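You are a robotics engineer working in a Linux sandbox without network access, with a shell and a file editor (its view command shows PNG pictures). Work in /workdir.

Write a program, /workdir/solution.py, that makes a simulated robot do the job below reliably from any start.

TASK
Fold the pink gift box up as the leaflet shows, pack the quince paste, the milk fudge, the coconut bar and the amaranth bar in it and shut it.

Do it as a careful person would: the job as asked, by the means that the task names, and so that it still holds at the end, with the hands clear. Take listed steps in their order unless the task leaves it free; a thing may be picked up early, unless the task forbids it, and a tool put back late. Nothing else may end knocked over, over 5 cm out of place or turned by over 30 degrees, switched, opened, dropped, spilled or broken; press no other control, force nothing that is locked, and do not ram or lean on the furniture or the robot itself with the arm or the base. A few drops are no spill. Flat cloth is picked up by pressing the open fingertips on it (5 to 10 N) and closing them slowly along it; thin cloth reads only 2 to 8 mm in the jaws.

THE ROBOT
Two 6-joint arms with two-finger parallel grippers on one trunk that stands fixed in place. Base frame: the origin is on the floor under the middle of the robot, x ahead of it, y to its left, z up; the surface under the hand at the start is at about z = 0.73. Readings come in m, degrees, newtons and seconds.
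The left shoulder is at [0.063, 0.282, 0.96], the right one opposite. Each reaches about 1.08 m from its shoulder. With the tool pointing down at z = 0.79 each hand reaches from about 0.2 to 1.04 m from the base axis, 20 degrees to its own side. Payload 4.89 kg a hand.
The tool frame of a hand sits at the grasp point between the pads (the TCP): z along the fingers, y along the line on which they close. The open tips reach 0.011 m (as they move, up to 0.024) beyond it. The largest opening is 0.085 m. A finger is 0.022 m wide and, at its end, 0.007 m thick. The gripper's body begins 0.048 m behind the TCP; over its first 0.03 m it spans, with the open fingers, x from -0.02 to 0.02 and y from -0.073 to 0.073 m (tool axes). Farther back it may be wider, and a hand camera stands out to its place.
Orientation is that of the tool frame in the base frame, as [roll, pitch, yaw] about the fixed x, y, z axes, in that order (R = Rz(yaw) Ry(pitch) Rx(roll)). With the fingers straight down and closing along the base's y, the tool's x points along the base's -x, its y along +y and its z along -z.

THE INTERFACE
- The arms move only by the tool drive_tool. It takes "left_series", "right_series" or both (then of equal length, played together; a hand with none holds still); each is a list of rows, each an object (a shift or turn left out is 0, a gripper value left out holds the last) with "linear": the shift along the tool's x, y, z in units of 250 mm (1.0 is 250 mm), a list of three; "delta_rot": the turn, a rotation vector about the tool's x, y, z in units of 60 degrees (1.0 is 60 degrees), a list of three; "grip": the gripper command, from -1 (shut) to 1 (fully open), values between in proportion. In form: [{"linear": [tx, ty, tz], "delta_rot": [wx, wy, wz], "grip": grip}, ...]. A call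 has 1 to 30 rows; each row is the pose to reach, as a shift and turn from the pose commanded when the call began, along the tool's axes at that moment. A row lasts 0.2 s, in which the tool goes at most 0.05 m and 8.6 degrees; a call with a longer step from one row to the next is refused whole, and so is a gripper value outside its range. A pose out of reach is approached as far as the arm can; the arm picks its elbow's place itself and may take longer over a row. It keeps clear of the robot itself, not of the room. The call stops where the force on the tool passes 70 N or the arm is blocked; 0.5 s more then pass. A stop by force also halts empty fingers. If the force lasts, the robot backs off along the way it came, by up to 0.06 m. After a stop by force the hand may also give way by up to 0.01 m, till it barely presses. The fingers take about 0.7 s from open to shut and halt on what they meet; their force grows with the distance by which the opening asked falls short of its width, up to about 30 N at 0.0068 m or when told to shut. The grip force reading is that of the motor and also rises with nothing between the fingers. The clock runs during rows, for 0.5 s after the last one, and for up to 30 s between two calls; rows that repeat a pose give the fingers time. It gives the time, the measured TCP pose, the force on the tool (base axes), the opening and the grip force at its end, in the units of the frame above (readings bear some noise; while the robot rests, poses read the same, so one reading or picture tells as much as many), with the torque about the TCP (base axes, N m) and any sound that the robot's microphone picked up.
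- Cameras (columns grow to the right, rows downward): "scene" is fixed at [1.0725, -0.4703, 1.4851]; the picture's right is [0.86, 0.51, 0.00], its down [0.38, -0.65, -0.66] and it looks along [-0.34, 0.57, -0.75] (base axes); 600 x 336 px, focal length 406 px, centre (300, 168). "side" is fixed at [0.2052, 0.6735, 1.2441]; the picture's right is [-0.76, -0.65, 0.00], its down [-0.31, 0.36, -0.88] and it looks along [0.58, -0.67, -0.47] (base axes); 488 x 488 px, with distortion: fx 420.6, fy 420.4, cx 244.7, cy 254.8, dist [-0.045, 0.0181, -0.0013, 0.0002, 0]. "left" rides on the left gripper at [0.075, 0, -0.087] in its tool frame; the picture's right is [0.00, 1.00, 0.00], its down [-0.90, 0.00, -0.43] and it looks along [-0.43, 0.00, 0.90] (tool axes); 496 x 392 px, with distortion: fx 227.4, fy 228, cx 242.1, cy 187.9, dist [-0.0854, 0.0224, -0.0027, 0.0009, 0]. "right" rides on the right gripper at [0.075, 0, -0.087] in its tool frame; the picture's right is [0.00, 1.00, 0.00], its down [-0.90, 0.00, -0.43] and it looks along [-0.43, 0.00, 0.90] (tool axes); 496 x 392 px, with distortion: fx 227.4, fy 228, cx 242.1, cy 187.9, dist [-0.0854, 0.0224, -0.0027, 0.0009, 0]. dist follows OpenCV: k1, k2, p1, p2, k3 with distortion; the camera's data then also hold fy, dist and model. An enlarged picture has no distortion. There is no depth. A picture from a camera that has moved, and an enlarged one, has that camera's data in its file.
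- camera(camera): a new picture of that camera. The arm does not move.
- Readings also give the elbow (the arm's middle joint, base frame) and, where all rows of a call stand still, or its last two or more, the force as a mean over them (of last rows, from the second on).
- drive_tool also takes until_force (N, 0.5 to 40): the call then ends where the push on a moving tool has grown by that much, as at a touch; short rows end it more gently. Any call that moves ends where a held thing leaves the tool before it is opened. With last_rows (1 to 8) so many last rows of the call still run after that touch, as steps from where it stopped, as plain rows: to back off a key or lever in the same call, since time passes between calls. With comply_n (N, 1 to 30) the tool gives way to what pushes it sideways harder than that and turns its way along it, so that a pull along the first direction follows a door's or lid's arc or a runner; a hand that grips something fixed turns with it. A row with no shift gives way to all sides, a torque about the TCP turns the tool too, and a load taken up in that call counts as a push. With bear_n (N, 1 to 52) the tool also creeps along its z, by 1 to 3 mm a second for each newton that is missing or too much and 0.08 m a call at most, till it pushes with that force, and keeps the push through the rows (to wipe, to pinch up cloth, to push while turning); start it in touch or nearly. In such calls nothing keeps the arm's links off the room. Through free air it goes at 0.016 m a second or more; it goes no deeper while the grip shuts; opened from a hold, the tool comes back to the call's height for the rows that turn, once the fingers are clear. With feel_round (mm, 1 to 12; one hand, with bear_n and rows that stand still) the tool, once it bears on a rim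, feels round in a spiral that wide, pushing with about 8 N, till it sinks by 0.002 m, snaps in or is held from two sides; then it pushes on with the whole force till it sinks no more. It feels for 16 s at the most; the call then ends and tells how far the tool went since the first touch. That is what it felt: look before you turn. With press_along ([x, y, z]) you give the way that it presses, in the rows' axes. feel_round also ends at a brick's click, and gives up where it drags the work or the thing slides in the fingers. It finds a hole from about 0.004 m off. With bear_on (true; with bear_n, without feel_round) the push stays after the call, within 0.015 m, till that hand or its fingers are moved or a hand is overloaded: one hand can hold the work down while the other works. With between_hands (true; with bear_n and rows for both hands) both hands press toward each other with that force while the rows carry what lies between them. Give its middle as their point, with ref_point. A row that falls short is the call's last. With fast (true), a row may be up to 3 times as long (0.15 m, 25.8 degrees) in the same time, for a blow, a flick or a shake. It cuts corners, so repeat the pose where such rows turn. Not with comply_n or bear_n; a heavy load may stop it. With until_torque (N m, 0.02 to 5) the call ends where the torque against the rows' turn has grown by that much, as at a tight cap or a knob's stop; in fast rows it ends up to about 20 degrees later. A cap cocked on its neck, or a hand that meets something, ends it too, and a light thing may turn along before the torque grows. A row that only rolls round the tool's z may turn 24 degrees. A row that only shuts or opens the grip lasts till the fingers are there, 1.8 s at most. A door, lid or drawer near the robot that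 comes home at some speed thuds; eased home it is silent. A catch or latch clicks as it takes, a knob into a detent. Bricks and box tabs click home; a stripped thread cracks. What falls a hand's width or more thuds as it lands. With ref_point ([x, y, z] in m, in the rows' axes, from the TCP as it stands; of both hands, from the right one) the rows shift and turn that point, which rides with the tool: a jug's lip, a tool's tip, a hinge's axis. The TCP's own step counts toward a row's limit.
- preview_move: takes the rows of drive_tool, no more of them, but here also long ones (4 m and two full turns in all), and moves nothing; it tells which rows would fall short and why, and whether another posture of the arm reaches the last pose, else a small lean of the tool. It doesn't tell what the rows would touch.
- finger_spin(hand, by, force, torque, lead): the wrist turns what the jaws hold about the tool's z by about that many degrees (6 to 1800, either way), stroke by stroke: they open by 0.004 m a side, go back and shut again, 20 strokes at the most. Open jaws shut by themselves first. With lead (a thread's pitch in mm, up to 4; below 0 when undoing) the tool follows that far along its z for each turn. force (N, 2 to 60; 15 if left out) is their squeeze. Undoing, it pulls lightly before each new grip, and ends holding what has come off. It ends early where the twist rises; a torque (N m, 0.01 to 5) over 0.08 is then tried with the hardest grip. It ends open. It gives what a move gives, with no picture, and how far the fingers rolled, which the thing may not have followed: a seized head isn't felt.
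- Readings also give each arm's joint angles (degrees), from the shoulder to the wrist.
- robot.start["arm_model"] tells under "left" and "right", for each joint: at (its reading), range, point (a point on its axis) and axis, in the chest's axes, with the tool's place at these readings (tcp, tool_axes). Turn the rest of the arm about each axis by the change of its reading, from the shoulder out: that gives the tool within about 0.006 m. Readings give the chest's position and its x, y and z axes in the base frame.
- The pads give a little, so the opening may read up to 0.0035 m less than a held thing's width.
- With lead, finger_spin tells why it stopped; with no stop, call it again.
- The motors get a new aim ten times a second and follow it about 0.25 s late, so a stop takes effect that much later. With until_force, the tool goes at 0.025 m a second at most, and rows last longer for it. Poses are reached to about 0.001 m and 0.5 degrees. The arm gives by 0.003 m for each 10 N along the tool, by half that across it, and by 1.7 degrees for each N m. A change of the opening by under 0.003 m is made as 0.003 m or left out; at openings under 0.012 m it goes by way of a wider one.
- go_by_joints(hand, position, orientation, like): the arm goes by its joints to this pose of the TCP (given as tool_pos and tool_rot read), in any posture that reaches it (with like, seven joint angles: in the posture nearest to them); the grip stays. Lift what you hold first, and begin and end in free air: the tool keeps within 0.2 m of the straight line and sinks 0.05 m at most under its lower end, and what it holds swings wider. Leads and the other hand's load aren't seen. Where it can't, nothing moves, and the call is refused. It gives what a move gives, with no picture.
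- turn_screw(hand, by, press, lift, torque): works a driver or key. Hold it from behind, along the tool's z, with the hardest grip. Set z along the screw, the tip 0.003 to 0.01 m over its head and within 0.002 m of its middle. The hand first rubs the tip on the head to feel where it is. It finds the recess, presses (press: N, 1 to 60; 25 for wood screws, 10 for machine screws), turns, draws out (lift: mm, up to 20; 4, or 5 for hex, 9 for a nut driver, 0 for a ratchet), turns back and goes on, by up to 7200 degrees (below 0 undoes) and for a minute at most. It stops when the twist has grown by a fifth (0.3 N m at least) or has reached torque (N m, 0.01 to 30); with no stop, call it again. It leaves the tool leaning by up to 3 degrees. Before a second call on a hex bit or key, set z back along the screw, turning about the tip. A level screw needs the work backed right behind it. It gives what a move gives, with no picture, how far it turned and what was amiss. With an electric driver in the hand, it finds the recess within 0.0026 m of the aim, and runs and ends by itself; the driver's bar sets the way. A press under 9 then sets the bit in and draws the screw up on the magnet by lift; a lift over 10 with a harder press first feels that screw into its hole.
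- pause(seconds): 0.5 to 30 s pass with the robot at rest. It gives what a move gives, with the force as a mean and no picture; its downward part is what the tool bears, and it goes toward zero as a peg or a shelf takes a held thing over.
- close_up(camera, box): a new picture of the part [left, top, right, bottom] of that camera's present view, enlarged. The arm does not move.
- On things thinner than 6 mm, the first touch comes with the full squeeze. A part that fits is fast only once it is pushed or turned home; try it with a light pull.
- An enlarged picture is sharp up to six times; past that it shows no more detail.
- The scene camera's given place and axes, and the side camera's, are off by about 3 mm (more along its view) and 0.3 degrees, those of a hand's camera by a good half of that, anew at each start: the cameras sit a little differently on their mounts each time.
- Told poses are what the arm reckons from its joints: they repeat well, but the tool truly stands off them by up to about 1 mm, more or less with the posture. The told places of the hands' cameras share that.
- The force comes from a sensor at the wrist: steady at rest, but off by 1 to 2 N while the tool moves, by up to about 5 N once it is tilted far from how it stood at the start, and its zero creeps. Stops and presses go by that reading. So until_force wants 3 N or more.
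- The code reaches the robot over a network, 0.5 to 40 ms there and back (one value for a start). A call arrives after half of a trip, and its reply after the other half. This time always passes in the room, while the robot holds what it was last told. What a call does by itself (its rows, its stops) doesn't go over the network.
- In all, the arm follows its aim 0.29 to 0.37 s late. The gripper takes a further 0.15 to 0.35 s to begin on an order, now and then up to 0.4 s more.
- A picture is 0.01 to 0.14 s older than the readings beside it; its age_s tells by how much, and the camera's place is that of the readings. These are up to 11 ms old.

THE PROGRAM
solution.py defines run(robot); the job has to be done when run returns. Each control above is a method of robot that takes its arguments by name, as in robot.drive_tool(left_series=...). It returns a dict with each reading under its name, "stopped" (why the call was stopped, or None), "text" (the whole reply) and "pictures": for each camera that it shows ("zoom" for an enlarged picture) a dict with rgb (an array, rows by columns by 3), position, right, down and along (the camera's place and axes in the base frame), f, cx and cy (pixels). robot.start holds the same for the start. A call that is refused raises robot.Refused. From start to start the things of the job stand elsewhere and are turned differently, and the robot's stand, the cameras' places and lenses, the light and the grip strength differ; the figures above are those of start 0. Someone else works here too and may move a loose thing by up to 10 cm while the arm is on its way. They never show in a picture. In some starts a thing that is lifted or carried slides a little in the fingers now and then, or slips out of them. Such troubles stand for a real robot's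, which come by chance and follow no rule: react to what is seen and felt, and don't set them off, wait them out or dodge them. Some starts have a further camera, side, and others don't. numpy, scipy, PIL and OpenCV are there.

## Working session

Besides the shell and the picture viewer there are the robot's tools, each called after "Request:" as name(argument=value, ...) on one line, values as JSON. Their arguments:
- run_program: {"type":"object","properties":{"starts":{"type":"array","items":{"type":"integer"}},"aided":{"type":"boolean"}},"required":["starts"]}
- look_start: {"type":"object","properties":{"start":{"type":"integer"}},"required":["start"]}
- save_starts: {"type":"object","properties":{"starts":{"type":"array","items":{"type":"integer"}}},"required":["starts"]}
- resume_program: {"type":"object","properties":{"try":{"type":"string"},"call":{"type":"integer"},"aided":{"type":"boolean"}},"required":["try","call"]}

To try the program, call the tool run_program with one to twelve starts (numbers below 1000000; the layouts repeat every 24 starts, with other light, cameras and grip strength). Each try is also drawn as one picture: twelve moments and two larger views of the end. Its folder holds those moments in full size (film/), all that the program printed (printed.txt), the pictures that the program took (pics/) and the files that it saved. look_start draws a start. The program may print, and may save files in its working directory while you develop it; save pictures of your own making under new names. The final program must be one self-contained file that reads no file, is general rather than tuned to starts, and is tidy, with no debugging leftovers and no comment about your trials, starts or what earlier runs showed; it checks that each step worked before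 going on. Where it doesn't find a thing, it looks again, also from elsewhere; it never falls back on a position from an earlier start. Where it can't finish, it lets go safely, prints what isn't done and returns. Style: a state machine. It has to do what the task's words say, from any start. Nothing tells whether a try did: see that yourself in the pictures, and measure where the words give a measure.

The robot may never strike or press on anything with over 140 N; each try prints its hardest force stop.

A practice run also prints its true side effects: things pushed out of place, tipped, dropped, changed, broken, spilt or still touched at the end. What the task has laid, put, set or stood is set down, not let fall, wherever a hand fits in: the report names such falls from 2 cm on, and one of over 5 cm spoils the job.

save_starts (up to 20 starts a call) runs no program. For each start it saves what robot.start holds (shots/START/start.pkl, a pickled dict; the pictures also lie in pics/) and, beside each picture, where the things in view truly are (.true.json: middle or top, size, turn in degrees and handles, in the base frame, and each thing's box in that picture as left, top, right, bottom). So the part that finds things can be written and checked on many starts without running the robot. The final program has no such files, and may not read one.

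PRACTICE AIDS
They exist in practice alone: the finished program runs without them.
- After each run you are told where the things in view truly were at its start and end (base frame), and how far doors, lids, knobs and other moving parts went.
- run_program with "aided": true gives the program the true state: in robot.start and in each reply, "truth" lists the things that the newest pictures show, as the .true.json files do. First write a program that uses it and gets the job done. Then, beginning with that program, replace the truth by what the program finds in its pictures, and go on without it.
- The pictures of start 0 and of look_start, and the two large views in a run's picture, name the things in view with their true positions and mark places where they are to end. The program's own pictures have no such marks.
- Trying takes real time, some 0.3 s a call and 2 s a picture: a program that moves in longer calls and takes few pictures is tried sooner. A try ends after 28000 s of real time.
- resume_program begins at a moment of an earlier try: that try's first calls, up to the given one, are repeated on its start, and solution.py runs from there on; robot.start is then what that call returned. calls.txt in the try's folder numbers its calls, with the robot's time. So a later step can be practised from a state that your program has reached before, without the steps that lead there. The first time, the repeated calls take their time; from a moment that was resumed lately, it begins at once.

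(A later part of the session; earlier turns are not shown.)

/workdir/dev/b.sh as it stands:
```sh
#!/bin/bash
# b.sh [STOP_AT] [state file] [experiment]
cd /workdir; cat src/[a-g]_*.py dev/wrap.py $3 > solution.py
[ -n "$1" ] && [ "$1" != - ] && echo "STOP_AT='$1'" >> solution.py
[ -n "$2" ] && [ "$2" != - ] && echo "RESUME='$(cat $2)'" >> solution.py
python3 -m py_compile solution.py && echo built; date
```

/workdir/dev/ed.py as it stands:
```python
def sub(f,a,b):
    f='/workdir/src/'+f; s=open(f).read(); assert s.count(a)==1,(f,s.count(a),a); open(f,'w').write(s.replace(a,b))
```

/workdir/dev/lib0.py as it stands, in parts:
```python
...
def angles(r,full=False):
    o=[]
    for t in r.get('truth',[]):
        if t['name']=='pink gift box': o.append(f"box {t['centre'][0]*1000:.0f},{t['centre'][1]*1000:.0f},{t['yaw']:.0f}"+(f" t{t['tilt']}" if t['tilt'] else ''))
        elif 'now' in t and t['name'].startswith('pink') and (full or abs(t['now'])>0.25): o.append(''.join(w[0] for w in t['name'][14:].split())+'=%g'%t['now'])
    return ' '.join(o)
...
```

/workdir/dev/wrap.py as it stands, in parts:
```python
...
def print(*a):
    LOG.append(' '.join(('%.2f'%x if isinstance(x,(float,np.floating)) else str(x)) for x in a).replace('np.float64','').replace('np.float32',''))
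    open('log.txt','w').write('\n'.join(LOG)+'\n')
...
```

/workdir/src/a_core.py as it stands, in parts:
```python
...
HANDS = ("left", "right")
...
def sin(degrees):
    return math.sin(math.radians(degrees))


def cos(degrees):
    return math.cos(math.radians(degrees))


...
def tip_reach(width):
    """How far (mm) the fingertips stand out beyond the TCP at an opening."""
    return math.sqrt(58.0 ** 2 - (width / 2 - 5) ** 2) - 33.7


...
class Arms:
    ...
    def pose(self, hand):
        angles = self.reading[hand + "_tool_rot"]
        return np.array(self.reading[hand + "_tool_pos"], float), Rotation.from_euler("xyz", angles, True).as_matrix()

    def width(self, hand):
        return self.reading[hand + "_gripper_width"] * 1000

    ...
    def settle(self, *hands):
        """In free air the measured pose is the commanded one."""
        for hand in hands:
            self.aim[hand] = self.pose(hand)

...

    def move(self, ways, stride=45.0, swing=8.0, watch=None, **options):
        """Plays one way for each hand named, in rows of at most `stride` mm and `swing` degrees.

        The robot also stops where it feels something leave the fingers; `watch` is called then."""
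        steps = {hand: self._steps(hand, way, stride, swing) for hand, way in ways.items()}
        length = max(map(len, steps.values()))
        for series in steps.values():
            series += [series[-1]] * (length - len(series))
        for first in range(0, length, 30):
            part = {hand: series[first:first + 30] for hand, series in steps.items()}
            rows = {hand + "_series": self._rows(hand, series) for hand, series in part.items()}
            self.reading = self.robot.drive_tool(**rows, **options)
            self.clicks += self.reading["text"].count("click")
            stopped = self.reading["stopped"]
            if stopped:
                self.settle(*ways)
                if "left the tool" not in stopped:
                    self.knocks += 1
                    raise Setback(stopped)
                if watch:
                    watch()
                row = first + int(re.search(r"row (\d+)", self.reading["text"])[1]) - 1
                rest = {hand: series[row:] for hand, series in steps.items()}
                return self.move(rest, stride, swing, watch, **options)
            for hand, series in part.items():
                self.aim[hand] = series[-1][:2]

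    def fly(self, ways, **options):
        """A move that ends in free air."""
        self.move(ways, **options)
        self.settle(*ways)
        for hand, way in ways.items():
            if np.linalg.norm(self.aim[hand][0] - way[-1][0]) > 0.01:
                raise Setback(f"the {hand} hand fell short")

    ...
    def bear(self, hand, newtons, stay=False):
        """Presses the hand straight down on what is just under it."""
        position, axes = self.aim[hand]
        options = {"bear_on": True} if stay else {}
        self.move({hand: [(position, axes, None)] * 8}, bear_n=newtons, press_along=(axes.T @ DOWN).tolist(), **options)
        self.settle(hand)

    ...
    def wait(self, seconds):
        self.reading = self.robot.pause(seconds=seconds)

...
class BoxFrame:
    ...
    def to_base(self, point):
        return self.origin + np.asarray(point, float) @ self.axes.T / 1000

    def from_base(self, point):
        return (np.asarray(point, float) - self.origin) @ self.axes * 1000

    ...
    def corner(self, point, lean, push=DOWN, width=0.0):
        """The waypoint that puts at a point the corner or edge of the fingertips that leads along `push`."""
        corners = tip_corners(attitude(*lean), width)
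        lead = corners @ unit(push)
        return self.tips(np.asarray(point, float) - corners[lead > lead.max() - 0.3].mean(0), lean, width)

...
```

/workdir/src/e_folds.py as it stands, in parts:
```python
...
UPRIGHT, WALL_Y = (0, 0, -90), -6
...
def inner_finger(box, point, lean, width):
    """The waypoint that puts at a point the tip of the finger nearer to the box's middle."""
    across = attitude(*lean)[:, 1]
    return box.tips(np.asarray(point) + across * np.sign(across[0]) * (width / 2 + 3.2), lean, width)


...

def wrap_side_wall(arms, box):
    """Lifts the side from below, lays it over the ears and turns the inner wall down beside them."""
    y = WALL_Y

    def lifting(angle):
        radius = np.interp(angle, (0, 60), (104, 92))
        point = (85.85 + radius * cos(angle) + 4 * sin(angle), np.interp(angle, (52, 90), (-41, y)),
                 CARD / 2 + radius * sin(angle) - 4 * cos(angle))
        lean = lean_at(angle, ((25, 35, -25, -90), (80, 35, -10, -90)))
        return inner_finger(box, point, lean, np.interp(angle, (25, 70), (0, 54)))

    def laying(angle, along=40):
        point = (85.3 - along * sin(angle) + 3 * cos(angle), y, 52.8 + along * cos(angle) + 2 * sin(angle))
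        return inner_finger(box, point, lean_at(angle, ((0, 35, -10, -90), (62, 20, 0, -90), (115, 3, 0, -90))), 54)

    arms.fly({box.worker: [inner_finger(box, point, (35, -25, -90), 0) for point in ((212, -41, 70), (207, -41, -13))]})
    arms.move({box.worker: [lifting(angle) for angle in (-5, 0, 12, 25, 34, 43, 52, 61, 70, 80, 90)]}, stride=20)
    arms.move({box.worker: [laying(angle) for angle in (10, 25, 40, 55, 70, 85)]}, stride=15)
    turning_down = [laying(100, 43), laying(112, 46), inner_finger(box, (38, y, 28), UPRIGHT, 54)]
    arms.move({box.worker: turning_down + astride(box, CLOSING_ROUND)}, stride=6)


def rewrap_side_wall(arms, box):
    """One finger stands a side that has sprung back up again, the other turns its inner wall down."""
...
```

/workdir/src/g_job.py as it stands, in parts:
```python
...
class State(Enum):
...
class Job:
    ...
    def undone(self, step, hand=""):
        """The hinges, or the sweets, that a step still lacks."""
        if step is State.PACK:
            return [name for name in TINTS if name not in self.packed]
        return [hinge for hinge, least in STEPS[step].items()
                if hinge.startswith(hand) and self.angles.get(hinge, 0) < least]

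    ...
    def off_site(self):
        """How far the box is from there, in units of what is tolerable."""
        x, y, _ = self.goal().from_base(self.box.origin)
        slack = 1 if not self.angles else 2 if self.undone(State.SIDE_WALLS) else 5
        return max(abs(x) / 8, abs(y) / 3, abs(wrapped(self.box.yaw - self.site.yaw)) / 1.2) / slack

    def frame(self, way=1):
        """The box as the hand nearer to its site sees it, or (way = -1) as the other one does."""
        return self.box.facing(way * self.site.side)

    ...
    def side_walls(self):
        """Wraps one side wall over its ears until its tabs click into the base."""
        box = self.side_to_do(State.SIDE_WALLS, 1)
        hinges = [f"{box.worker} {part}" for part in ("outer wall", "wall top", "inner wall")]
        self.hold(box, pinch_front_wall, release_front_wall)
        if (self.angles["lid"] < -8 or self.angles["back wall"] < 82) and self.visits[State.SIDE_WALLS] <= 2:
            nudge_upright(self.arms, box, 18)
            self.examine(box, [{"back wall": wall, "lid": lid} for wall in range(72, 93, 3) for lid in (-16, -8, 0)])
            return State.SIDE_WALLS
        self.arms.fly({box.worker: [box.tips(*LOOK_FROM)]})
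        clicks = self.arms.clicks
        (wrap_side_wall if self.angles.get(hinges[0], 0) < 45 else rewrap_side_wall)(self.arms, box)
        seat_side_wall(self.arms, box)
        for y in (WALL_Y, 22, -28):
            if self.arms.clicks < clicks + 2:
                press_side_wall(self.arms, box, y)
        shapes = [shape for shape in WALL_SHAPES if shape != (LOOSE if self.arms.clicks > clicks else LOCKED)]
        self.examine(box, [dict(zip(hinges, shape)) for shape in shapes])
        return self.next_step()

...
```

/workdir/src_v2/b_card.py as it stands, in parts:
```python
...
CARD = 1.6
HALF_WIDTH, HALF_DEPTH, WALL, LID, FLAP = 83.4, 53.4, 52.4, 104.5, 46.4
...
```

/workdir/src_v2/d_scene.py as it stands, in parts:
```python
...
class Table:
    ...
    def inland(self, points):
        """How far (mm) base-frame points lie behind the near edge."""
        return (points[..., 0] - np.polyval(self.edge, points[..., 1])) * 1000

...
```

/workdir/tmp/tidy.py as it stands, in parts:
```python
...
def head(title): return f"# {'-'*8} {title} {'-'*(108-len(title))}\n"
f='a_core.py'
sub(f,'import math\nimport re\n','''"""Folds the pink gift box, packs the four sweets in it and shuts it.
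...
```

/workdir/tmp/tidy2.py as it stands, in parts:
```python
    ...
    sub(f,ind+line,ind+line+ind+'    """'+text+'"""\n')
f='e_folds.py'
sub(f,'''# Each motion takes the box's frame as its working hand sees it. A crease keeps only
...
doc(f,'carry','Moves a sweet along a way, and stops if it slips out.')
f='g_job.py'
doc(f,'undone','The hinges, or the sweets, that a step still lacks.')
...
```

View /workdir/tmp/a.png

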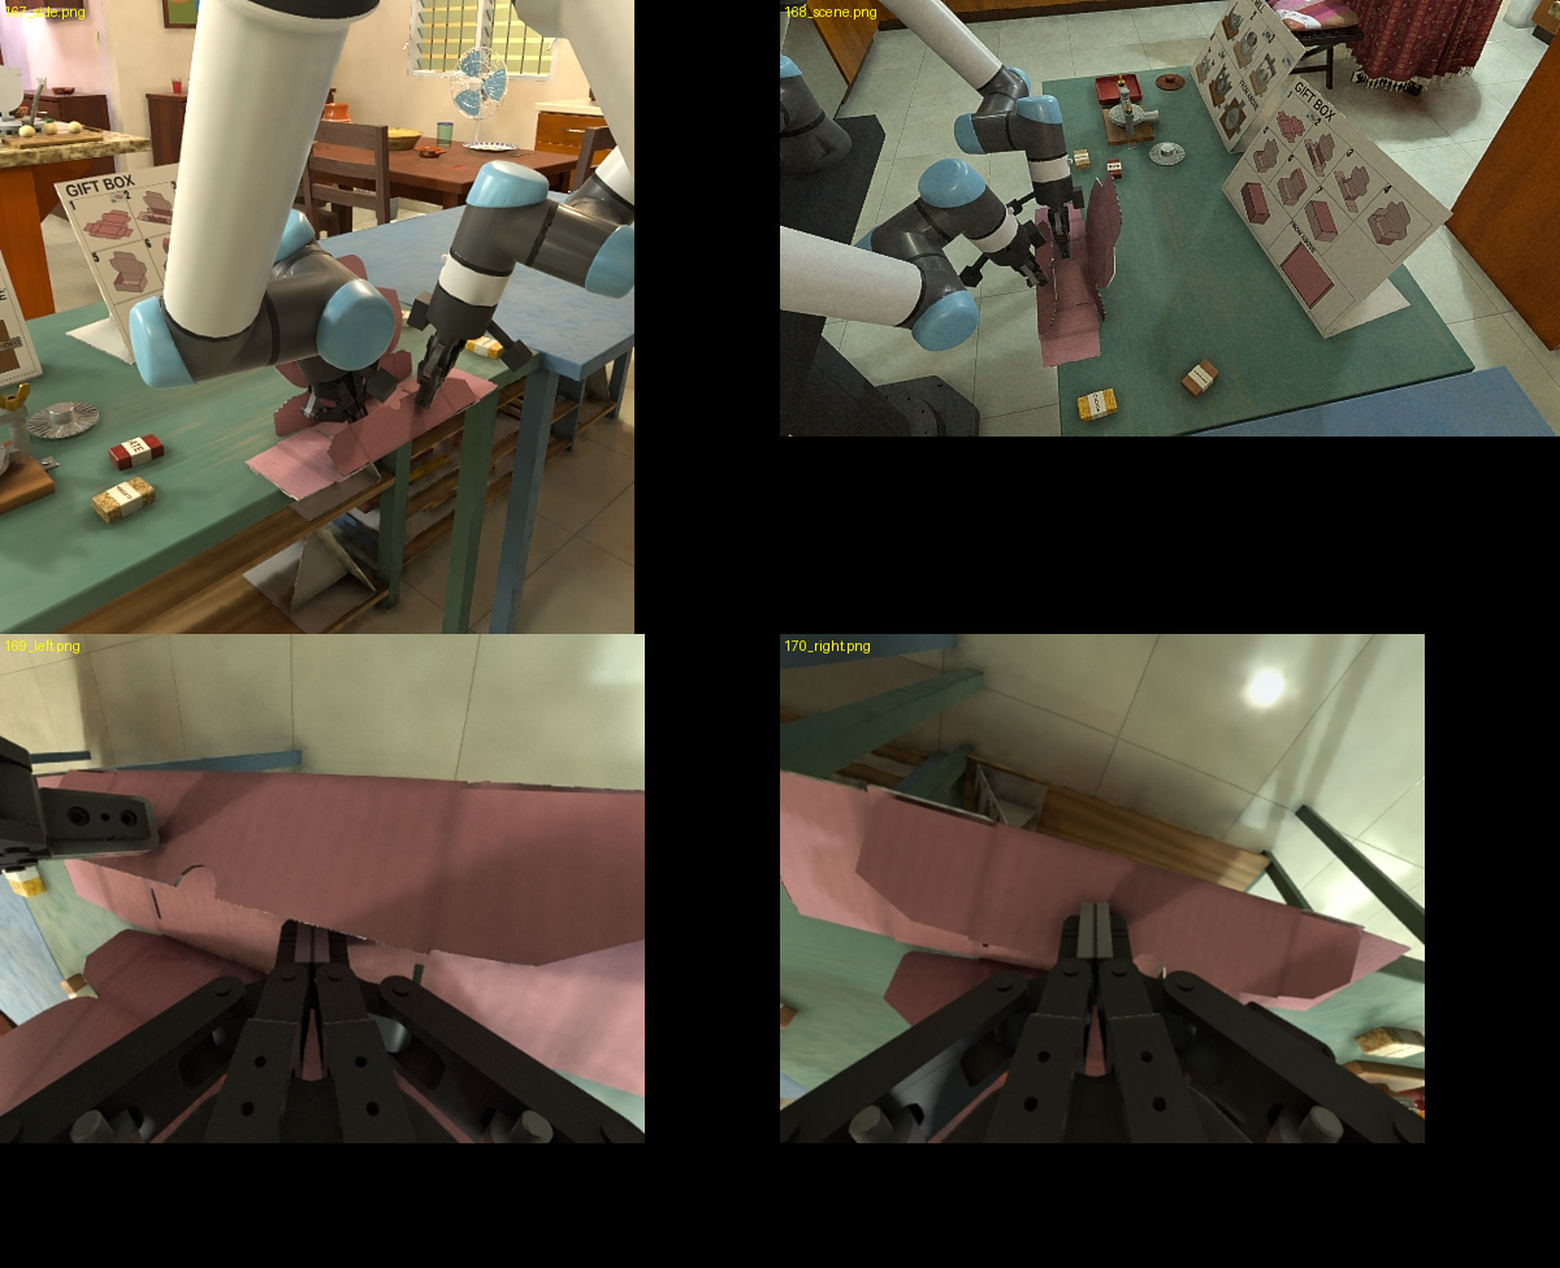

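```bash
cd /workdir && grep -h "force on the tool" runs/0[6-9]*/log.txt | grep '!' | cut -c1-150; cat > dev/x85.py <<'E'
def experiment(job,spy):
    a=job.arms; box=job.frame(); a.settle(*HANDS)
    def show(tag):
        o=[tag]
        for h in (box.holder,box.worker):
            p,R=a.pose(h); o+=[h[0],box.from_base(p+R[:,2]*tip_reach(a.width(h))/1000).round(1),(box.axes.T@np.array(a.reading[h+'_ft_force'])).round(0)]
        print(*o)
    def at(angle):
        push = np.array([0, sin(angle), cos(angle)])
        point = np.array([35, -HALF_DEPTH - 42 * cos(angle), CARD / 2 + 42 * sin(angle)]) - push * CARD / 2
        return box.corner(point, (np.interp(angle, (90, 150), (35, 12)), -70, -70), push if angle > 40 else (0, 1, 0.3))
    show('start')
    for k in range(3):
        try: a.move({box.worker: [at(angle) for angle in (-35, -20, *range(0, 136, 15), 146, 154)]}, stride=20)
        except Setback as e: show('stopped'); return
        show('end')
        for i in range(4): a.wait(0.5); show('wait')
        a.fly({box.worker: [at(135), at(115), at(95), at(75), at(45), at(15),at(-20)]}, stride=25); show('back')
        return
E
dev/b.sh - runs/091_start84/state_133.b64 dev/x85.py
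```

```text
   ! 142 front_wall/set_front_wall row 15 (left hand): the force on the tool passed its limit at 70 N (the readings are from after the stop) r:z0.779 
   ! 53 park/carry row 8 (left hand): the force on the tool passed its limit at 106 N (the readings are from after the stop) l:z0.785 w53.2 F3.0
   ! 79 park/carry row 8 (left hand): the force on the tool passed its limit at 88 N (the readings are from after the stop) l:z0.788 w52.4 F2.6
   ! 105 park/carry row 8 (left hand): the force on the tool passed its limit at 82 N (the readings are from after the stop) l:z0.788 w52.4 F1.9
   ! 131 park/carry row 8 (left hand): the force on the tool passed its limit at 89 N (the readings are from after the stop) l:z0.789 w52.4 F1.7
   ! 157 park/carry row 8 (left hand): the force on the tool passed its limit at 96 N (the readings are from after the stop) l:z0.789 w51.3 F0.0
   ! 137 front_wall/set_front_wall row 15 (left hand): the force on the tool passed its limit at 70 N (the readings are from after the stop) r:z0.779 
   ! 202 side_walls/wrap_side_wall row 5 (right hand): the force on the tool passed its limit at 152 N (the readings are from after the stop) r:z0.750
   ! 220 side_walls/wrap_side_wall row 5 (right hand): the force on the tool passed its limit at 126 N (the readings are from after the stop) r:z0.750
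built
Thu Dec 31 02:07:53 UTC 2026
```

Request:
resume_program(try="091_start84", call=136, aided=true)

```text
start 84: the program ran to its end; ended at 216 s after 8 calls; force stops 0; side effects: sweets box is still touched; picture: runs/093_start84/film.png
truly, at the start (base frame, m): pink gift box middle [0.721, 0.05, 0.731], turned -53.0 degrees; quince paste middle [0.822, 0.201, 0.741], turned 76.0 degrees; pink gift box inside top [0.724, 0.053, 0.732], turned -53.0 degrees; milk fudge middle [0.802, -0.273, 0.739], turned -148.0 degrees; coconut bar middle [0.641, -0.238, 0.739], turned -169.0 degrees; amaranth bar middle [0.659, 0.338, 0.739], turned -87.0 degrees; brass wing nut middle [0.79, 0.397, 0.83], turned -90.0 degrees; mill bridge middle [0.79, 0.461, 0.819], turned -90.0 degrees; brass wing nut middle [0.79, 0.525, 0.83], turned -90.0 degrees; pink gift box left lid wing middle [0.791, 0.223, 0.731], turned to 0.0 degrees (shut 90.0, open 0.0); new grinding disc middle [0.87, 0.321, 0.742], turned -90.0 degrees; pink gift box left back ear middle [0.719, 0.182, 0.731], turned to 0.0 degrees (shut 90.0, open 0.0); pink gift box left inner wall middle [0.62, 0.185, 0.731], turned to -0.0 degrees (shut 90.0, open 0.0); pink gift box left wall top middle [0.637, 0.163, 0.731], turned to -0.0 degrees (shut 90.0, open 0.0); pink gift box left outer wall middle [0.654, 0.14, 0.731], turned to 0.0 degrees (shut 90.0, open 0.0); pink gift box lid middle [0.847, 0.145, 0.731], turned to -0.0 degrees (shut 90.0, open 0.0)
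truly, at the end (base frame, m): pink gift box middle [0.592, 0.0, 0.731], turned -89.0 degrees; quince paste middle [0.733, 0.286, 0.739], turned 85.0 degrees; pink gift box inside top [0.596, 0.0, 0.732], turned -89.0 degrees; milk fudge middle [0.802, -0.273, 0.739], turned -148.0 degrees; coconut bar middle [0.631, -0.281, 0.739], turned -175.0 degrees; amaranth bar middle [0.659, 0.338, 0.739], turned -87.0 degrees; pink gift box back wall middle [0.649, 0.001, 0.757], turned to 81.8 degrees (shut 90.0, open 0.0); pink gift box left outer wall middle [0.591, 0.112, 0.731], turned to 0.0 degrees (shut 90.0, open 0.0); pink gift box front wall middle [0.537, 0.0, 0.757], turned to 85.7 degrees (shut 90.0, open 0.0); pink gift box left back ear middle [0.652, 0.107, 0.754], turned to -11.7 degrees (shut 90.0, open 0.0); pink gift box right front ear middle [0.533, -0.107, 0.755], turned to -11.8 degrees (shut 90.0, open 0.0); pink gift box left front ear middle [0.531, 0.106, 0.755], turned to -11.8 degrees (shut 90.0, open 0.0); pink gift box left wall top middle [0.59, 0.14, 0.731], turned to -0.1 degrees (shut 90.0, open 0.0); pink gift box lid middle [0.674, 0.001, 0.83], turned to -15.7 degrees (shut 90.0, open 0.0); pink gift box left lid wing middle [0.674, 0.098, 0.832], turned to 0.0 degrees (shut 90.0, open 0.0); pink gift box left inner wall middle [0.59, 0.168, 0.731], turned to 0.1 degrees (shut 90.0, open 0.0)
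truly, parts that move: pink gift box left lid wing turns from 90 (shut) to 0 (open) degrees: 0 at the start, 0 to 0 on the way, 0 at the end; pink gift box left back ear turns from 90 (shut) to 0 (open) degrees: 0 at the start, -27.7 to 0 on the way, -11.7 at the end; pink gift box left inner wall turns from 90 (shut) to 0 (open) degrees: -0 at the start, -0 to 0.1 on the way, 0.1 at the end; pink gift box left wall top turns from 90 (shut) to 0 (open) degrees: -0 at the start, -0.1 to -0 on the way, -0.1 at the end; pink gift box left outer wall turns from 90 (shut) to 0 (open) degrees: 0 at the start, 0 to 0 on the way, 0 at the end; pink gift box lid turns from 90 (shut) to 0 (open) degrees: -0 at the start, -35.5 to 5.4 on the way, -15.7 at the end; pink gift box right outer wall turns from 90 (shut) to 0 (open) degrees: -0 at the start, -0 to 0.1 on the way, 0.1 at the end; pink gift box right wall top turns from 90 (shut) to 0 (open) degrees: -0 at the start, -0.1 to -0 on the way, -0 at the end
```

```bash
cd /workdir && cat runs/093_start84/log.txt; tail -5 runs/093_start84/calls.txt
```

```text
start l [-33.7   8.7   2.5] [-1. -7. 25.] r [  31.6 -135.   -32. ] [-0.  1.  1.]
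end l [-33.7   9.3   2.5] [-1. -5. 24.] r [ 33.2 -29.8  21.6] [ 2. -7.  8.]
wait l [-33.7   9.3   2.5] [-1. -5. 24.] r [ 33.1 -28.8  20.2] [ 1. -4.  5.]
wait l [-33.8   9.5   2.4] [-1. -5. 24.] r [ 33.1 -28.8  20.2] [ 1. -4.  5.]
wait l [-33.8   9.5   2.4] [-1. -5. 24.] r [ 33.1 -28.7  20.1] [ 1. -4.  5.]
wait l [-33.8   9.5   2.4] [-1. -5. 24.] r [ 33.1 -28.7  20.1] [ 1. -4.  5.]
back l [-33.8   9.6   2.4] [-1. -5. 24.] r [  32.4 -102.9  -21.3] [-1.  1.  1.]
[216s #141] end
140 210.7 s pause
141 211.7 s pause
142 212.7 s pause
143 213.7 s pause
144 215.9 s drive_tool
```

```bash
cd /workdir && grep -n -A6 "^def press_base(" runs/081_start51/solution.py; grep -n -A14 "^def set_front_wall(" runs/081_start51/solution.py; cat runs/088_start51/log.txt | tail -30; cat runs/089_start51/log.txt | tail; grep -n "FRONT_WALL\|BACK_WALL" runs/081_start51/log.txt
```

```text
736:def press_base(arms, box, x=-40, y=2, lean=BASE_LEAN):
737-    """The holding hand presses the base on the table, and goes on pressing."""
738-    arms.fly({box.holder: [box.corner((x, y, 22), lean), box.corner((x, y, 6), lean)]})
739-    arms.bear(box.holder, 25, stay=True)
740-
741-
742-def release_base(arms, box):
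791:def set_front_wall(arms, box):
792-    """Lifts the front wall from below the table's edge, bends it far over and lets it spring back upright."""
793-    def at(angle):
794-        push = np.array([0, sin(angle), cos(angle)])
795-        point = np.array([35, -HALF_DEPTH - 42 * cos(angle), CARD / 2 + 42 * sin(angle)]) - push * CARD / 2
796-        return box.corner(point, (np.interp(angle, (90, 150), (35, 12)), -70, -70), push if angle > 40 else (0, 1, 0.3))
797-
798-    lean = (35, -70, -70)
799-    arms.fly({box.worker: [box.corner((100, -150, 100), lean), box.corner((35, -125, -25), lean, (0, 1, 0.3))]})
800-    arms.move({box.worker: [at(angle) for angle in (-35, -20, *range(0, 136, 15), 146, 156)]}, stride=20)
801-    arms.wait(SETTING_TIME)
802-    arms.fly({box.worker: [at(135), at(115), at(95), at(75), box.tips((70, -90, 100), lean)]}, stride=25)
803-
804-
805-def pinching(box, x, y, z, lean):
held l [-34.5   1.6   2. ] [-2. -6. 25.] r [190.    9.4 179.2] [1. 0. 1.]
end l [-34.5   2.3   2.1] [-2. -3. 24.] r [ 70.3 -90.  100.3] [ 1. -1.  1.]
[224s #146] end
held l [-34.    7.6   2. ] [-2. -7. 27.] r [190.    9.3 179.2] [ 1. -0.  1.]
end l [-33.9   8.5   2.2] [-2. -4. 24.] r [ 69.9 -89.4  99.7] [ 0. -0.  0.]
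[224s #146] end
16:#120 BACK_WALL 205s 544,0,-90.2 e(-1,-2,0) bw=84/83 l=-16/-17
18:#138 FRONT_WALL 216s 544,0,-90.2 e(-1,-2,0)
19:FRONT_WALL: stopped in row 15 (left hand): the force on the tool passed its limit at 70 N (the readings are from after the stop); the commanded pose is now the measured one
23:#161 FRONT_WALL 264s 545,1,-89.5 e(-0,0,1) fw=90/86
```

```bash
cd /workdir && cat > dev/x86.py <<'E'
def experiment(job,spy):
    a=job.arms; box=job.frame(); a.settle(*HANDS); rng=np.random.default_rng(1)
    def show(tag):
        o=[tag]
        for h in (box.holder,box.worker):
            p,R=a.pose(h); o+=[h[0],box.from_base(p+R[:,2]*tip_reach(a.width(h))/1000).round(1),(box.axes.T@np.array(a.reading[h+'_ft_force'])).round(0)]
        print(*o)
    def at(angle,dy=0):
        push = np.array([0, sin(angle), cos(angle)])
        point = np.array([35, dy-HALF_DEPTH - 42 * cos(angle), CARD / 2 + 42 * sin(angle)]) - push * CARD / 2
        return box.corner(point, (np.interp(angle, (90, 150), (35, 12)), -70, -70), push if angle > 40 else (0, 1, 0.3))
    show('start')
    for k in range(50):
        dy=rng.uniform(-1,1)
        try: a.move({box.worker: [at(angle,dy) for angle in ((-35, -20, *range(0, 136, 15), 146, 154) if k==0 else (*range(75,136,15),146,154))]}, stride=20)
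        except Setback as e:
            show(f'stopped {k}'); a.settle(*HANDS); a.bear(box.holder,25,stay=True)
        if k%10==0: show(f'end {k}')
        a.fly({box.worker: [at(135), at(115), at(95), at(75), at(60)]}, stride=25)
E
dev/b.sh - runs/091_start84/state_133.b64 dev/x86.py
```

```text
built
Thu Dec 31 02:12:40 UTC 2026
```

Request:
resume_program(try="091_start84", call=136, aided=true)

```text
start 84: the program ran to its end; ended at 389 s after 102 calls; force stops 0; side effects: sweets box is still touched; picture: runs/094_start84/film.png
truly, at the start (base frame, m): pink gift box middle [0.721, 0.05, 0.731], turned -53.0 degrees; quince paste middle [0.822, 0.201, 0.741], turned 76.0 degrees; pink gift box inside top [0.724, 0.053, 0.732], turned -53.0 degrees; milk fudge middle [0.802, -0.273, 0.739], turned -148.0 degrees; coconut bar middle [0.641, -0.238, 0.739], turned -169.0 degrees; amaranth bar middle [0.659, 0.338, 0.739], turned -87.0 degrees; brass wing nut middle [0.79, 0.397, 0.83], turned -90.0 degrees; mill bridge middle [0.79, 0.461, 0.819], turned -90.0 degrees; brass wing nut middle [0.79, 0.525, 0.83], turned -90.0 degrees; pink gift box left lid wing middle [0.791, 0.223, 0.731], turned to 0.0 degrees (shut 90.0, open 0.0); new grinding disc middle [0.87, 0.321, 0.742], turned -90.0 degrees; pink gift box left back ear middle [0.719, 0.182, 0.731], turned to 0.0 degrees (shut 90.0, open 0.0); pink gift box left inner wall middle [0.62, 0.185, 0.731], turned to -0.0 degrees (shut 90.0, open 0.0); pink gift box left wall top middle [0.637, 0.163, 0.731], turned to -0.0 degrees (shut 90.0, open 0.0); pink gift box left outer wall middle [0.654, 0.14, 0.731], turned to 0.0 degrees (shut 90.0, open 0.0); pink gift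 box lid middle [0.847, 0.145, 0.731], turned to -0.0 degrees (shut 90.0, open 0.0)
truly, at the end (base frame, m): pink gift box middle [0.595, 0.0, 0.731], turned -88.0 degrees; quince paste middle [0.733, 0.286, 0.739], turned 85.0 degrees; pink gift box inside top [0.599, 0.0, 0.732], turned -88.0 degrees; milk fudge middle [0.802, -0.273, 0.739], turned -148.0 degrees; coconut bar middle [0.631, -0.281, 0.739], turned -175.0 degrees; amaranth bar middle [0.659, 0.338, 0.739], turned -87.0 degrees; pink gift box front wall middle [0.54, -0.002, 0.757], turned to 87.7 degrees (shut 90.0, open 0.0); pink gift box back wall middle [0.652, 0.001, 0.757], turned to 81.5 degrees (shut 90.0, open 0.0); pink gift box left outer wall middle [0.592, 0.112, 0.731], turned to 0.2 degrees (shut 90.0, open 0.0); pink gift box left back ear middle [0.654, 0.108, 0.754], turned to -11.6 degrees (shut 90.0, open 0.0); pink gift box right front ear middle [0.539, -0.108, 0.755], turned to -9.6 degrees (shut 90.0, open 0.0); pink gift box left front ear middle [0.533, 0.105, 0.755], turned to -9.6 degrees (shut 90.0, open 0.0); pink gift box left wall top middle [0.591, 0.14, 0.731], turned to -0.1 degrees (shut 90.0, open 0.0); pink gift box lid middle [0.677, 0.002, 0.83], turned to -15.7 degrees (shut 90.0, open 0.0); pink gift box left lid wing middle [0.675, 0.099, 0.832], turned to 0.0 degrees (shut 90.0, open 0.0); pink gift box left inner wall middle [0.59, 0.168, 0.731], turned to 0.1 degrees (shut 90.0, open 0.0)
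truly, parts that move: pink gift box left lid wing turns from 90 (shut) to 0 (open) degrees: 0 at the start, 0 to 0 on the way, 0 at the end; pink gift box left back ear turns from 90 (shut) to 0 (open) degrees: 0 at the start, -11.7 to 0 on the way, -11.6 at the end; pink gift box left inner wall turns from 90 (shut) to 0 (open) degrees: -0 at the start, -0 to 0.1 on the way, 0.1 at the end; pink gift box left wall top turns from 90 (shut) to 0 (open) degrees: -0 at the start, -0.1 to -0 on the way, -0.1 at the end; pink gift box left outer wall turns from 90 (shut) to 0 (open) degrees: 0 at the start, 0 to 0.2 on the way, 0.2 at the end; pink gift box lid turns from 90 (shut) to 0 (open) degrees: -0 at the start, -15.7 to -0 on the way, -15.7 at the end; pink gift box back wall turns from 90 (shut) to 0 (open) degrees: 82.1 at the start, 81.5 to 82.1 on the way, 81.5 at the end; pink gift box front wall turns from 90 (shut) to 0 (open) degrees: -0 at the start, -0 to 149.4 on the way, 87.7 at the end
```

```bash
cd /workdir && cat runs/094_start84/log.txt
```

```text
start l [-33.7   8.7   2.5] [-1. -7. 25.] r [  31.6 -135.   -32. ] [-0.  1.  1.]
end 0 l [-33.8   9.3   2.5] [-1. -5. 24.] r [ 32.9 -29.8  21.8] [-1. -7.  8.]
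end 10 l [-33.6  10.5   2.4] [ 0. -2. 26.] r [ 32.7 -29.6  20. ] [-0. -5.  6.]
end 20 l [-33.6  10.9   2.4] [-0. -1. 25.] r [ 33.4 -29.6  20.3] [ 1. -5.  6.]
end 30 l [-33.6  11.    2.4] [ 0. -1. 26.] r [ 32.3 -30.3  20.2] [-1. -5.  6.]
end 40 l [-33.6  11.2   2.4] [ 0. -1. 26.] r [ 32.3 -29.8  20.1] [ 1. -5.  6.]
[389s #235] end
```

```bash
cd /workdir && rm -rf src_v3 && cp -r src src_v3 && python3 - <<'E'
import sys; sys.path.insert(0,'dev')
from ed import sub
sub('e_folds.py','for angle in (-35, -20, *range(0, 136, 15), 146, 154)]}, stride=20)','for angle in (-35, -20, *range(0, 121, 15), *range(129, 155, 5))]}, stride=20)')
sub('e_folds.py','''def wrap_side_wall(arms, box):
    """Lifts the side from below, lays it over the ears and turns the inner wall down beside them."""
    y = WALL_Y
''','''def wrap_side_wall(arms, box, table):
    """Lifts the side from below, lays it over the ears and turns the inner wall down beside them."""
    y, off_table = WALL_Y, min(-41, -20 - table.inland(box.to_base((207, 0, 0))))
''')
sub('e_folds.py','''        point = (85.85 + radius * cos(angle) + 4 * sin(angle), np.interp(angle, (52, 90), (-41, y)),
                 CARD / 2 + radius * sin(angle) - 4 * cos(angle))
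''','''        point = (85.85 + radius * cos(angle) + 4 * sin(angle),
                 np.interp(angle, (12, 34, 52, 90), (off_table, -41, -41, y)),
                 CARD / 2 + radius * sin(angle) - 4 * cos(angle))
''')
sub('e_folds.py','''    arms.fly({box.worker: [inner_finger(box, point, (35, -25, -90), 0) for point in ((212, -41, 70), (207, -41, -13))]})
''','''    high, low, under = (inner_finger(box, (x, off_table, z), (35, -25, -90), 0)
                        for x, z in ((212, 70), (209, 18), (207, -13)))
    arms.fly({box.worker: [high, low]})
    arms.fly({box.worker: [under]}, stride=5, until_force=10)
''')
sub('g_job.py','''        (wrap_side_wall if self.angles.get(hinges[0], 0) < 45 else rewrap_side_wall)(self.arms, box)
''','''        if self.angles.get(hinges[0], 0) < 45:
            wrap_side_wall(self.arms, box, self.table)
        else:
            rewrap_side_wall(self.arms, box)
''')
sub('g_job.py','else 2 if self.undone(State.SIDE_WALLS) else 5','else 1.4 if self.undone(State.SIDE_WALLS) else 5')
E
awk 'length>120' src/*.py; dev/b.sh SLIDE runs/091_start84/state_200.b64
```

```text
built
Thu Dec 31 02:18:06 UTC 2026
```

Request:
resume_program(try="091_start84", call=200, aided=true)

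```text
start 84: the program ran to its end; ended at 412 s after 40 calls; force stops 1, the hardest at 70 N; side effects: sweets box front is still touched; picture: runs/095_start84/film.png
truly, at the start (base frame, m): pink gift box middle [0.721, 0.05, 0.731], turned -53.0 degrees; quince paste middle [0.822, 0.201, 0.741], turned 76.0 degrees; pink gift box inside top [0.724, 0.053, 0.732], turned -53.0 degrees; milk fudge middle [0.802, -0.273, 0.739], turned -148.0 degrees; coconut bar middle [0.641, -0.238, 0.739], turned -169.0 degrees; amaranth bar middle [0.659, 0.338, 0.739], turned -87.0 degrees; brass wing nut middle [0.79, 0.397, 0.83], turned -90.0 degrees; mill bridge middle [0.79, 0.461, 0.819], turned -90.0 degrees; brass wing nut middle [0.79, 0.525, 0.83], turned -90.0 degrees; pink gift box left lid wing middle [0.791, 0.223, 0.731], turned to 0.0 degrees (shut 90.0, open 0.0); new grinding disc middle [0.87, 0.321, 0.742], turned -90.0 degrees; pink gift box left back ear middle [0.719, 0.182, 0.731], turned to 0.0 degrees (shut 90.0, open 0.0); pink gift box left inner wall middle [0.62, 0.185, 0.731], turned to -0.0 degrees (shut 90.0, open 0.0); pink gift box left wall top middle [0.637, 0.163, 0.731], turned to -0.0 degrees (shut 90.0, open 0.0); pink gift box left outer wall middle [0.654, 0.14, 0.731], turned to 0.0 degrees (shut 90.0, open 0.0); pink gift box lid middle [0.847, 0.145, 0.731], turned to -0.0 degrees (shut 90.0, open 0.0)
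truly, at the end (base frame, m): pink gift box middle [0.595, -0.001, 0.731], turned -89.0 degrees; quince paste middle [0.733, 0.286, 0.739], turned 85.0 degrees; pink gift box inside top [0.599, -0.001, 0.732], turned -89.0 degrees; milk fudge middle [0.802, -0.273, 0.739], turned -148.0 degrees; coconut bar middle [0.631, -0.281, 0.739], turned -175.0 degrees; amaranth bar middle [0.659, 0.338, 0.739], turned -87.0 degrees; pink gift box front wall middle [0.541, -0.002, 0.757], turned to 89.9 degrees (shut 90.0, open 0.0); pink gift box right front ear middle [0.567, -0.085, 0.756], turned to 89.5 degrees (shut 90.0, open 0.0); pink gift box right wall top middle [0.597, -0.085, 0.783], turned to 92.5 degrees (shut 90.0, open 0.0); pink gift box right inner wall middle [0.597, -0.082, 0.758], turned to 87.8 degrees (shut 90.0, open 0.0); pink gift box right outer wall middle [0.597, -0.087, 0.758], turned to 89.5 degrees (shut 90.0, open 0.0); pink gift box right back ear middle [0.628, -0.084, 0.756], turned to 89.5 degrees (shut 90.0, open 0.0); pink gift box back wall middle [0.649, 0.0, 0.757], turned to 89.3 degrees (shut 90.0, open 0.0); pink gift box lid middle [0.649, 0.0, 0.836], turned to 1.7 degrees (shut 90.0, open 0.0); pink gift box left front ear middle [0.563, 0.082, 0.756], turned to 89.5 degrees (shut 90.0, open 0.0); pink gift box right lid wing middle [0.651, -0.096, 0.838], turned to 0.0 degrees (shut 90.0, open 0.0)
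truly, parts that move: pink gift box left lid wing turns from 90 (shut) to 0 (open) degrees: 0 at the start, 0 to 0 on the way, 0 at the end; pink gift box left back ear turns from 90 (shut) to 0 (open) degrees: 0 at the start, -11.7 to 147.7 on the way, 89.7 at the end; pink gift box left inner wall turns from 90 (shut) to 0 (open) degrees: -0 at the start, -0 to 106.9 on the way, 89.5 at the end; pink gift box left wall top turns from 90 (shut) to 0 (open) degrees: -0 at the start, -0.1 to 102.5 on the way, 90.5 at the end; pink gift box left outer wall turns from 90 (shut) to 0 (open) degrees: 0 at the start, 0 to 90.5 on the way, 89.5 at the end; pink gift box lid turns from 90 (shut) to 0 (open) degrees: -0 at the start, -15.7 to 10.4 on the way, 1.7 at the end; pink gift box front wall turns from 90 (shut) to 0 (open) degrees: 139.1 at the start, 71.6 to 149.6 on the way, 89.9 at the end; pink gift box back wall turns from 90 (shut) to 0 (open) degrees: 81.5 at the start, 76 to 92 on the way, 89.3 at the end
```

```bash
cd /workdir && cat runs/095_start84/log.txt
```

```text
   ! 215 press_side_wall/bear  heard: click, click
#202 SIDE_WALLS 374s 596,0,-88.4 e(1,0,0) row=90/? rwt=90/? riw=90/88
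   pinch_front_wall w=2.0 F=19.1
   ! 236 press_side_wall/bear  heard: click, click
#219 SIDE_WALLS 412s 596,0,-88.4 e(1,-1,-1) low=90/? lwt=90/? liw=90/?
stopped on purpose
[412s #240] end
```

```bash
cd /workdir && python3 - <<'E'
import sys; sys.path.insert(0,'dev')
from ed import sub
sub('a_core.py','def move(self, ways, stride=45.0,','def move(self, ways, stride=32.0,')
E
grep -n "stride=" src/*.py | grep -o "stride=[0-9.]*" | sort | uniq -c; dev/b.sh
```

```text
      1 stride=12
      1 stride=14
      3 stride=15
      1 stride=16
      1 stride=17
      1 stride=2
      3 stride=20
      3 stride=25
      9 stride=30
      1 stride=32.0
      3 stride=5
      2 stride=6
      5 stride=8
built
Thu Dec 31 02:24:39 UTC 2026
```

Request:
run_program(starts=[108,99,97,98,102,103,105,106,107,109,111,114], aided=true)

```text
start 108: the program ran to its end; ended at 673 s after 368 calls; force stops 0; side effects: none; picture: runs/096_start108/film.png
truly, at the start (base frame, m): pink gift box middle [0.721, 0.05, 0.731], turned -53.0 degrees; quince paste middle [0.822, 0.201, 0.741], turned 76.0 degrees; pink gift box inside top [0.724, 0.053, 0.732], turned -53.0 degrees; milk fudge middle [0.802, -0.273, 0.739], turned -148.0 degrees; coconut bar middle [0.641, -0.238, 0.739], turned -169.0 degrees; amaranth bar middle [0.659, 0.338, 0.739], turned -87.0 degrees; pink gift box right front ear middle [0.722, -0.082, 0.731], turned to -0.0 degrees (shut 90.0, open 0.0); brass wing nut middle [0.79, 0.397, 0.83], turned -90.0 degrees; pink gift box front wall middle [0.657, 0.003, 0.731], turned to -0.0 degrees (shut 90.0, open 0.0); pink gift box left inner wall middle [0.62, 0.185, 0.731], turned to -0.0 degrees (shut 90.0, open 0.0); pink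 gift box left wall top middle [0.637, 0.163, 0.731], turned to -0.0 degrees (shut 90.0, open 0.0); mill bridge middle [0.79, 0.461, 0.819], turned -90.0 degrees; pink gift box left front ear middle [0.594, 0.089, 0.731], turned to -0.0 degrees (shut 90.0, open 0.0); pink gift box left outer wall middle [0.654, 0.14, 0.731], turned to 0.0 degrees (shut 90.0, open 0.0); pink gift box left back ear middle [0.719, 0.182, 0.731], turned to 0.0 degrees (shut 90.0, open 0.0); brass wing nut middle [0.79, 0.525, 0.83], turned -90.0 degrees
truly, at the end (base frame, m): pink gift box middle [0.631, 0.0, 0.731], turned -90.0 degrees; quince paste middle [0.652, 0.04, 0.741], turned 90.0 degrees; pink gift box inside top [0.635, 0.0, 0.732], turned -90.0 degrees; milk fudge middle [0.652, -0.036, 0.741], turned -90.0 degrees; coconut bar middle [0.61, -0.041, 0.741], turned 89.0 degrees; amaranth bar middle [0.613, 0.036, 0.741], turned -90.0 degrees; pink gift box right wall top middle [0.631, -0.084, 0.783], turned to 89.9 degrees (shut 90.0, open 0.0); pink gift box left wall top middle [0.631, 0.084, 0.783], turned to 91.4 degrees (shut 90.0, open 0.0); pink gift box right back ear middle [0.661, -0.084, 0.755], turned to 89.5 degrees (shut 90.0, open 0.0); pink gift box right outer wall middle [0.631, -0.086, 0.757], turned to 89.5 degrees (shut 90.0, open 0.0); pink gift box right lid wing middle [0.629, -0.078, 0.763], turned to 88.7 degrees (shut 90.0, open 0.0); pink gift box right inner wall middle [0.631, -0.081, 0.758], turned to 89.4 degrees (shut 90.0, open 0.0); pink gift box left lid wing middle [0.629, 0.078, 0.763], turned to 87.7 degrees (shut 90.0, open 0.0); pink gift box left outer wall middle [0.631, 0.086, 0.757], turned to 89.5 degrees (shut 90.0, open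 0.0); pink gift box right front ear middle [0.6, -0.084, 0.756], turned to 89.5 degrees (shut 90.0, open 0.0); pink gift box left inner wall middle [0.631, 0.081, 0.757], turned to 88.8 degrees (shut 90.0, open 0.0)
truly, parts that move: pink gift box right front ear turns from 90 (shut) to 0 (open) degrees: -0 at the start, -27.7 to 161.7 on the way, 89.5 at the end; pink gift box front wall turns from 90 (shut) to 0 (open) degrees: -0 at the start, -0 to 149.9 on the way, 89.1 at the end; pink gift box left inner wall turns from 90 (shut) to 0 (open) degrees: -0 at the start, -0 to 107.1 on the way, 88.8 at the end; pink gift box left wall top turns from 90 (shut) to 0 (open) degrees: -0 at the start, -0.1 to 102.4 on the way, 91.4 at the end; pink gift box left front ear turns from 90 (shut) to 0 (open) degrees: -0 at the start, -27.7 to 160.3 on the way, 89.5 at the end; pink gift box left outer wall turns from 90 (shut) to 0 (open) degrees: 0 at the start, 0 to 90.5 on the way, 89.5 at the end; pink gift box left back ear turns from 90 (shut) to 0 (open) degrees: 0 at the start, -30.3 to 151.6 on the way, 89.5 at the end; pink gift box right outer wall turns from 90 (shut) to 0 (open) degrees: -0 at the start, -0 to 90.5 on the way, 89.5 at the end

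start 99: the program ran to its end; ended at 659 s after 371 calls; force stops 0; side effects: none; picture: runs/096_start99/film.png
truly, at the start (base frame, m): pink gift box middle [0.699, -0.019, 0.731], turned -123.0 degrees; quince paste middle [0.63, 0.257, 0.739], turned -114.0 degrees; pink gift box inside top [0.702, -0.021, 0.732], turned -123.0 degrees; milk fudge middle [0.847, -0.208, 0.741], turned 121.0 degrees; coconut bar middle [0.697, -0.297, 0.739], turned -145.0 degrees; amaranth bar middle [0.713, 0.277, 0.739], turned -76.0 degrees; brass wing nut middle [0.74, 0.397, 0.83], turned -90.0 degrees; pink gift box left front ear middle [0.692, 0.113, 0.731], turned to -0.0 degrees (shut 90.0, open 0.0); pink gift box right inner wall middle [0.607, -0.16, 0.731], turned to -0.0 degrees (shut 90.0, open 0.0); mill bridge middle [0.74, 0.461, 0.819], turned -90.0 degrees; pink gift box left inner wall middle [0.791, 0.122, 0.731], turned to -0.0 degrees (shut 90.0, open 0.0); pink gift box left wall top middle [0.776, 0.098, 0.731], turned to -0.0 degrees (shut 90.0, open 0.0); new grinding disc middle [0.82, 0.321, 0.742], turned -90.0 degrees; pink gift box right wall top middle [0.623, -0.137, 0.731], turned to -0.0 degrees (shut 90.0, open 0.0); pink gift box left outer wall middle [0.76, 0.075, 0.731], turned to -0.0 degrees (shut 90.0, open 0.0); pink gift box right back ear middle [0.706, -0.151, 0.731], turned to 0.0 degrees (shut 90.0, open 0.0)
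truly, at the end (base frame, m): pink gift box middle [0.585, -0.001, 0.731], turned -90.0 degrees; quince paste middle [0.605, 0.041, 0.741], turned -90.0 degrees; pink gift box inside top [0.589, -0.001, 0.732], turned -90.0 degrees; milk fudge middle [0.606, -0.035, 0.741], turned 91.0 degrees; coconut bar middle [0.566, -0.04, 0.741], turned -91.0 degrees; amaranth bar middle [0.564, 0.037, 0.741], turned -89.0 degrees; pink gift box right wall top middle [0.585, -0.084, 0.783], turned to 90.9 degrees (shut 90.0, open 0.0); pink gift box left wall top middle [0.584, 0.083, 0.783], turned to 90.4 degrees (shut 90.0, open 0.0); pink gift box right back ear middle [0.615, -0.084, 0.755], turned to 89.5 degrees (shut 90.0, open 0.0); pink gift box right outer wall middle [0.585, -0.087, 0.757], turned to 89.5 degrees (shut 90.0, open 0.0); pink gift box right lid wing middle [0.584, -0.079, 0.763], turned to 87.9 degrees (shut 90.0, open 0.0); pink gift box right inner wall middle [0.585, -0.082, 0.757], turned to 89.1 degrees (shut 90.0, open 0.0); pink gift box right front ear middle [0.555, -0.084, 0.756], turned to 89.5 degrees (shut 90.0, open 0.0); pink gift box left outer wall middle [0.584, 0.085, 0.757], turned to 89.5 degrees (shut 90.0, open 0.0); pink gift box left lid wing middle [0.583, 0.078, 0.763], turned to 87.7 degrees (shut 90.0, open 0.0); pink gift box left inner wall middle [0.584, 0.081, 0.757], turned to 89.8 degrees (shut 90.0, open 0.0)
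truly, parts that move: pink gift box left front ear turns from 90 (shut) to 0 (open) degrees: -0 at the start, -24.9 to 159.8 on the way, 89.5 at the end; pink gift box right inner wall turns from 90 (shut) to 0 (open) degrees: -0 at the start, -0 to 108.4 on the way, 89.1 at the end; pink gift box left inner wall turns from 90 (shut) to 0 (open) degrees: -0 at the start, -0 to 107.6 on the way, 89.8 at the end; pink gift box left wall top turns from 90 (shut) to 0 (open) degrees: -0 at the start, -0.1 to 103 on the way, 90.4 at the end; pink gift box right wall top turns from 90 (shut) to 0 (open) degrees: -0 at the start, -0.1 to 101.5 on the way, 90.9 at the end; pink gift box left outer wall turns from 90 (shut) to 0 (open) degrees: -0 at the start, -0 to 90.5 on the way, 89.5 at the end; pink gift box right back ear turns from 90 (shut) to 0 (open) degrees: 0 at the start, -27.7 to 153.1 on the way, 89.5 at the end; pink gift box right lid wing turns from 90 (shut) to 0 (open) degrees: 0 at the start, 0 to 144.4 on the way, 87.9 at the end

start 97: the program ran to its end; ended at 729 s after 415 calls; force stops 0; side effects: none; picture: runs/096_start97/film.png
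truly, at the start (base frame, m): pink gift box middle [0.737, 0.099, 0.731], turned -124.0 degrees; quince paste middle [0.712, 0.44, 0.739], turned 75.0 degrees; pink gift box inside top [0.74, 0.097, 0.732], turned -124.0 degrees; milk fudge middle [0.975, -0.126, 0.739], turned -92.0 degrees; coconut bar middle [0.758, -0.179, 0.739], turned -55.0 degrees; amaranth bar middle [0.991, 0.227, 0.739], turned 178.0 degrees; brass wing nut middle [0.84, 0.497, 0.83], turned -90.0 degrees; pink gift box right inner wall middle [0.642, -0.04, 0.731], turned to 0.0 degrees (shut 90.0, open 0.0); mill bridge middle [0.84, 0.561, 0.819], turned -90.0 degrees; pink gift box right wall top middle [0.658, -0.017, 0.731], turned to 0.0 degrees (shut 90.0, open 0.0); pink gift box right outer wall middle [0.674, 0.006, 0.731], turned to -0.0 degrees (shut 90.0, open 0.0); pink gift box right back ear middle [0.741, -0.033, 0.731], turned to 0.0 degrees (shut 90.0, open 0.0); pink gift box left front ear middle [0.732, 0.231, 0.731], turned to -0.0 degrees (shut 90.0, open 0.0); brass wing nut middle [0.84, 0.625, 0.83], turned -90.0 degrees; pink gift box right lid wing middle [0.814, -0.071, 0.731], turned to 0.0 degrees (shut 90.0, open 0.0); pink gift box right front ear middle [0.612, 0.054, 0.731], turned to -0.0 degrees (shut 90.0, open 0.0)
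truly, at the end (base frame, m): pink gift box middle [0.682, 0.061, 0.731], turned -91.0 degrees; quince paste middle [0.702, 0.103, 0.741], turned 90.0 degrees; pink gift box inside top [0.686, 0.061, 0.732], turned -91.0 degrees; milk fudge middle [0.704, 0.026, 0.741], turned 90.0 degrees; coconut bar middle [0.664, 0.021, 0.741], turned -91.0 degrees; amaranth bar middle [0.66, 0.099, 0.741], turned -92.0 degrees; pink gift box left wall top middle [0.683, 0.145, 0.783], turned to 91.4 degrees (shut 90.0, open 0.0); pink gift box right wall top middle [0.681, -0.023, 0.783], turned to 91.6 degrees (shut 90.0, open 0.0); pink gift box left back ear middle [0.713, 0.144, 0.755], turned to 89.5 degrees (shut 90.0, open 0.0); pink gift box left outer wall middle [0.683, 0.147, 0.757], turned to 89.5 degrees (shut 90.0, open 0.0); pink gift box left lid wing middle [0.681, 0.139, 0.763], turned to 88.0 degrees (shut 90.0, open 0.0); pink gift box left inner wall middle [0.683, 0.142, 0.757], turned to 88.5 degrees (shut 90.0, open 0.0); pink gift box right lid wing middle [0.679, -0.017, 0.763], turned to 87.8 degrees (shut 90.0, open 0.0); pink gift box right outer wall middle [0.681, -0.025, 0.757], turned to 89.5 degrees (shut 90.0, open 0.0); pink gift box left front ear middle [0.653, 0.145, 0.756], turned to 89.5 degrees (shut 90.0, open 0.0); pink gift box right inner wall middle [0.681, -0.02, 0.757], turned to 88.6 degrees (shut 90.0, open 0.0)
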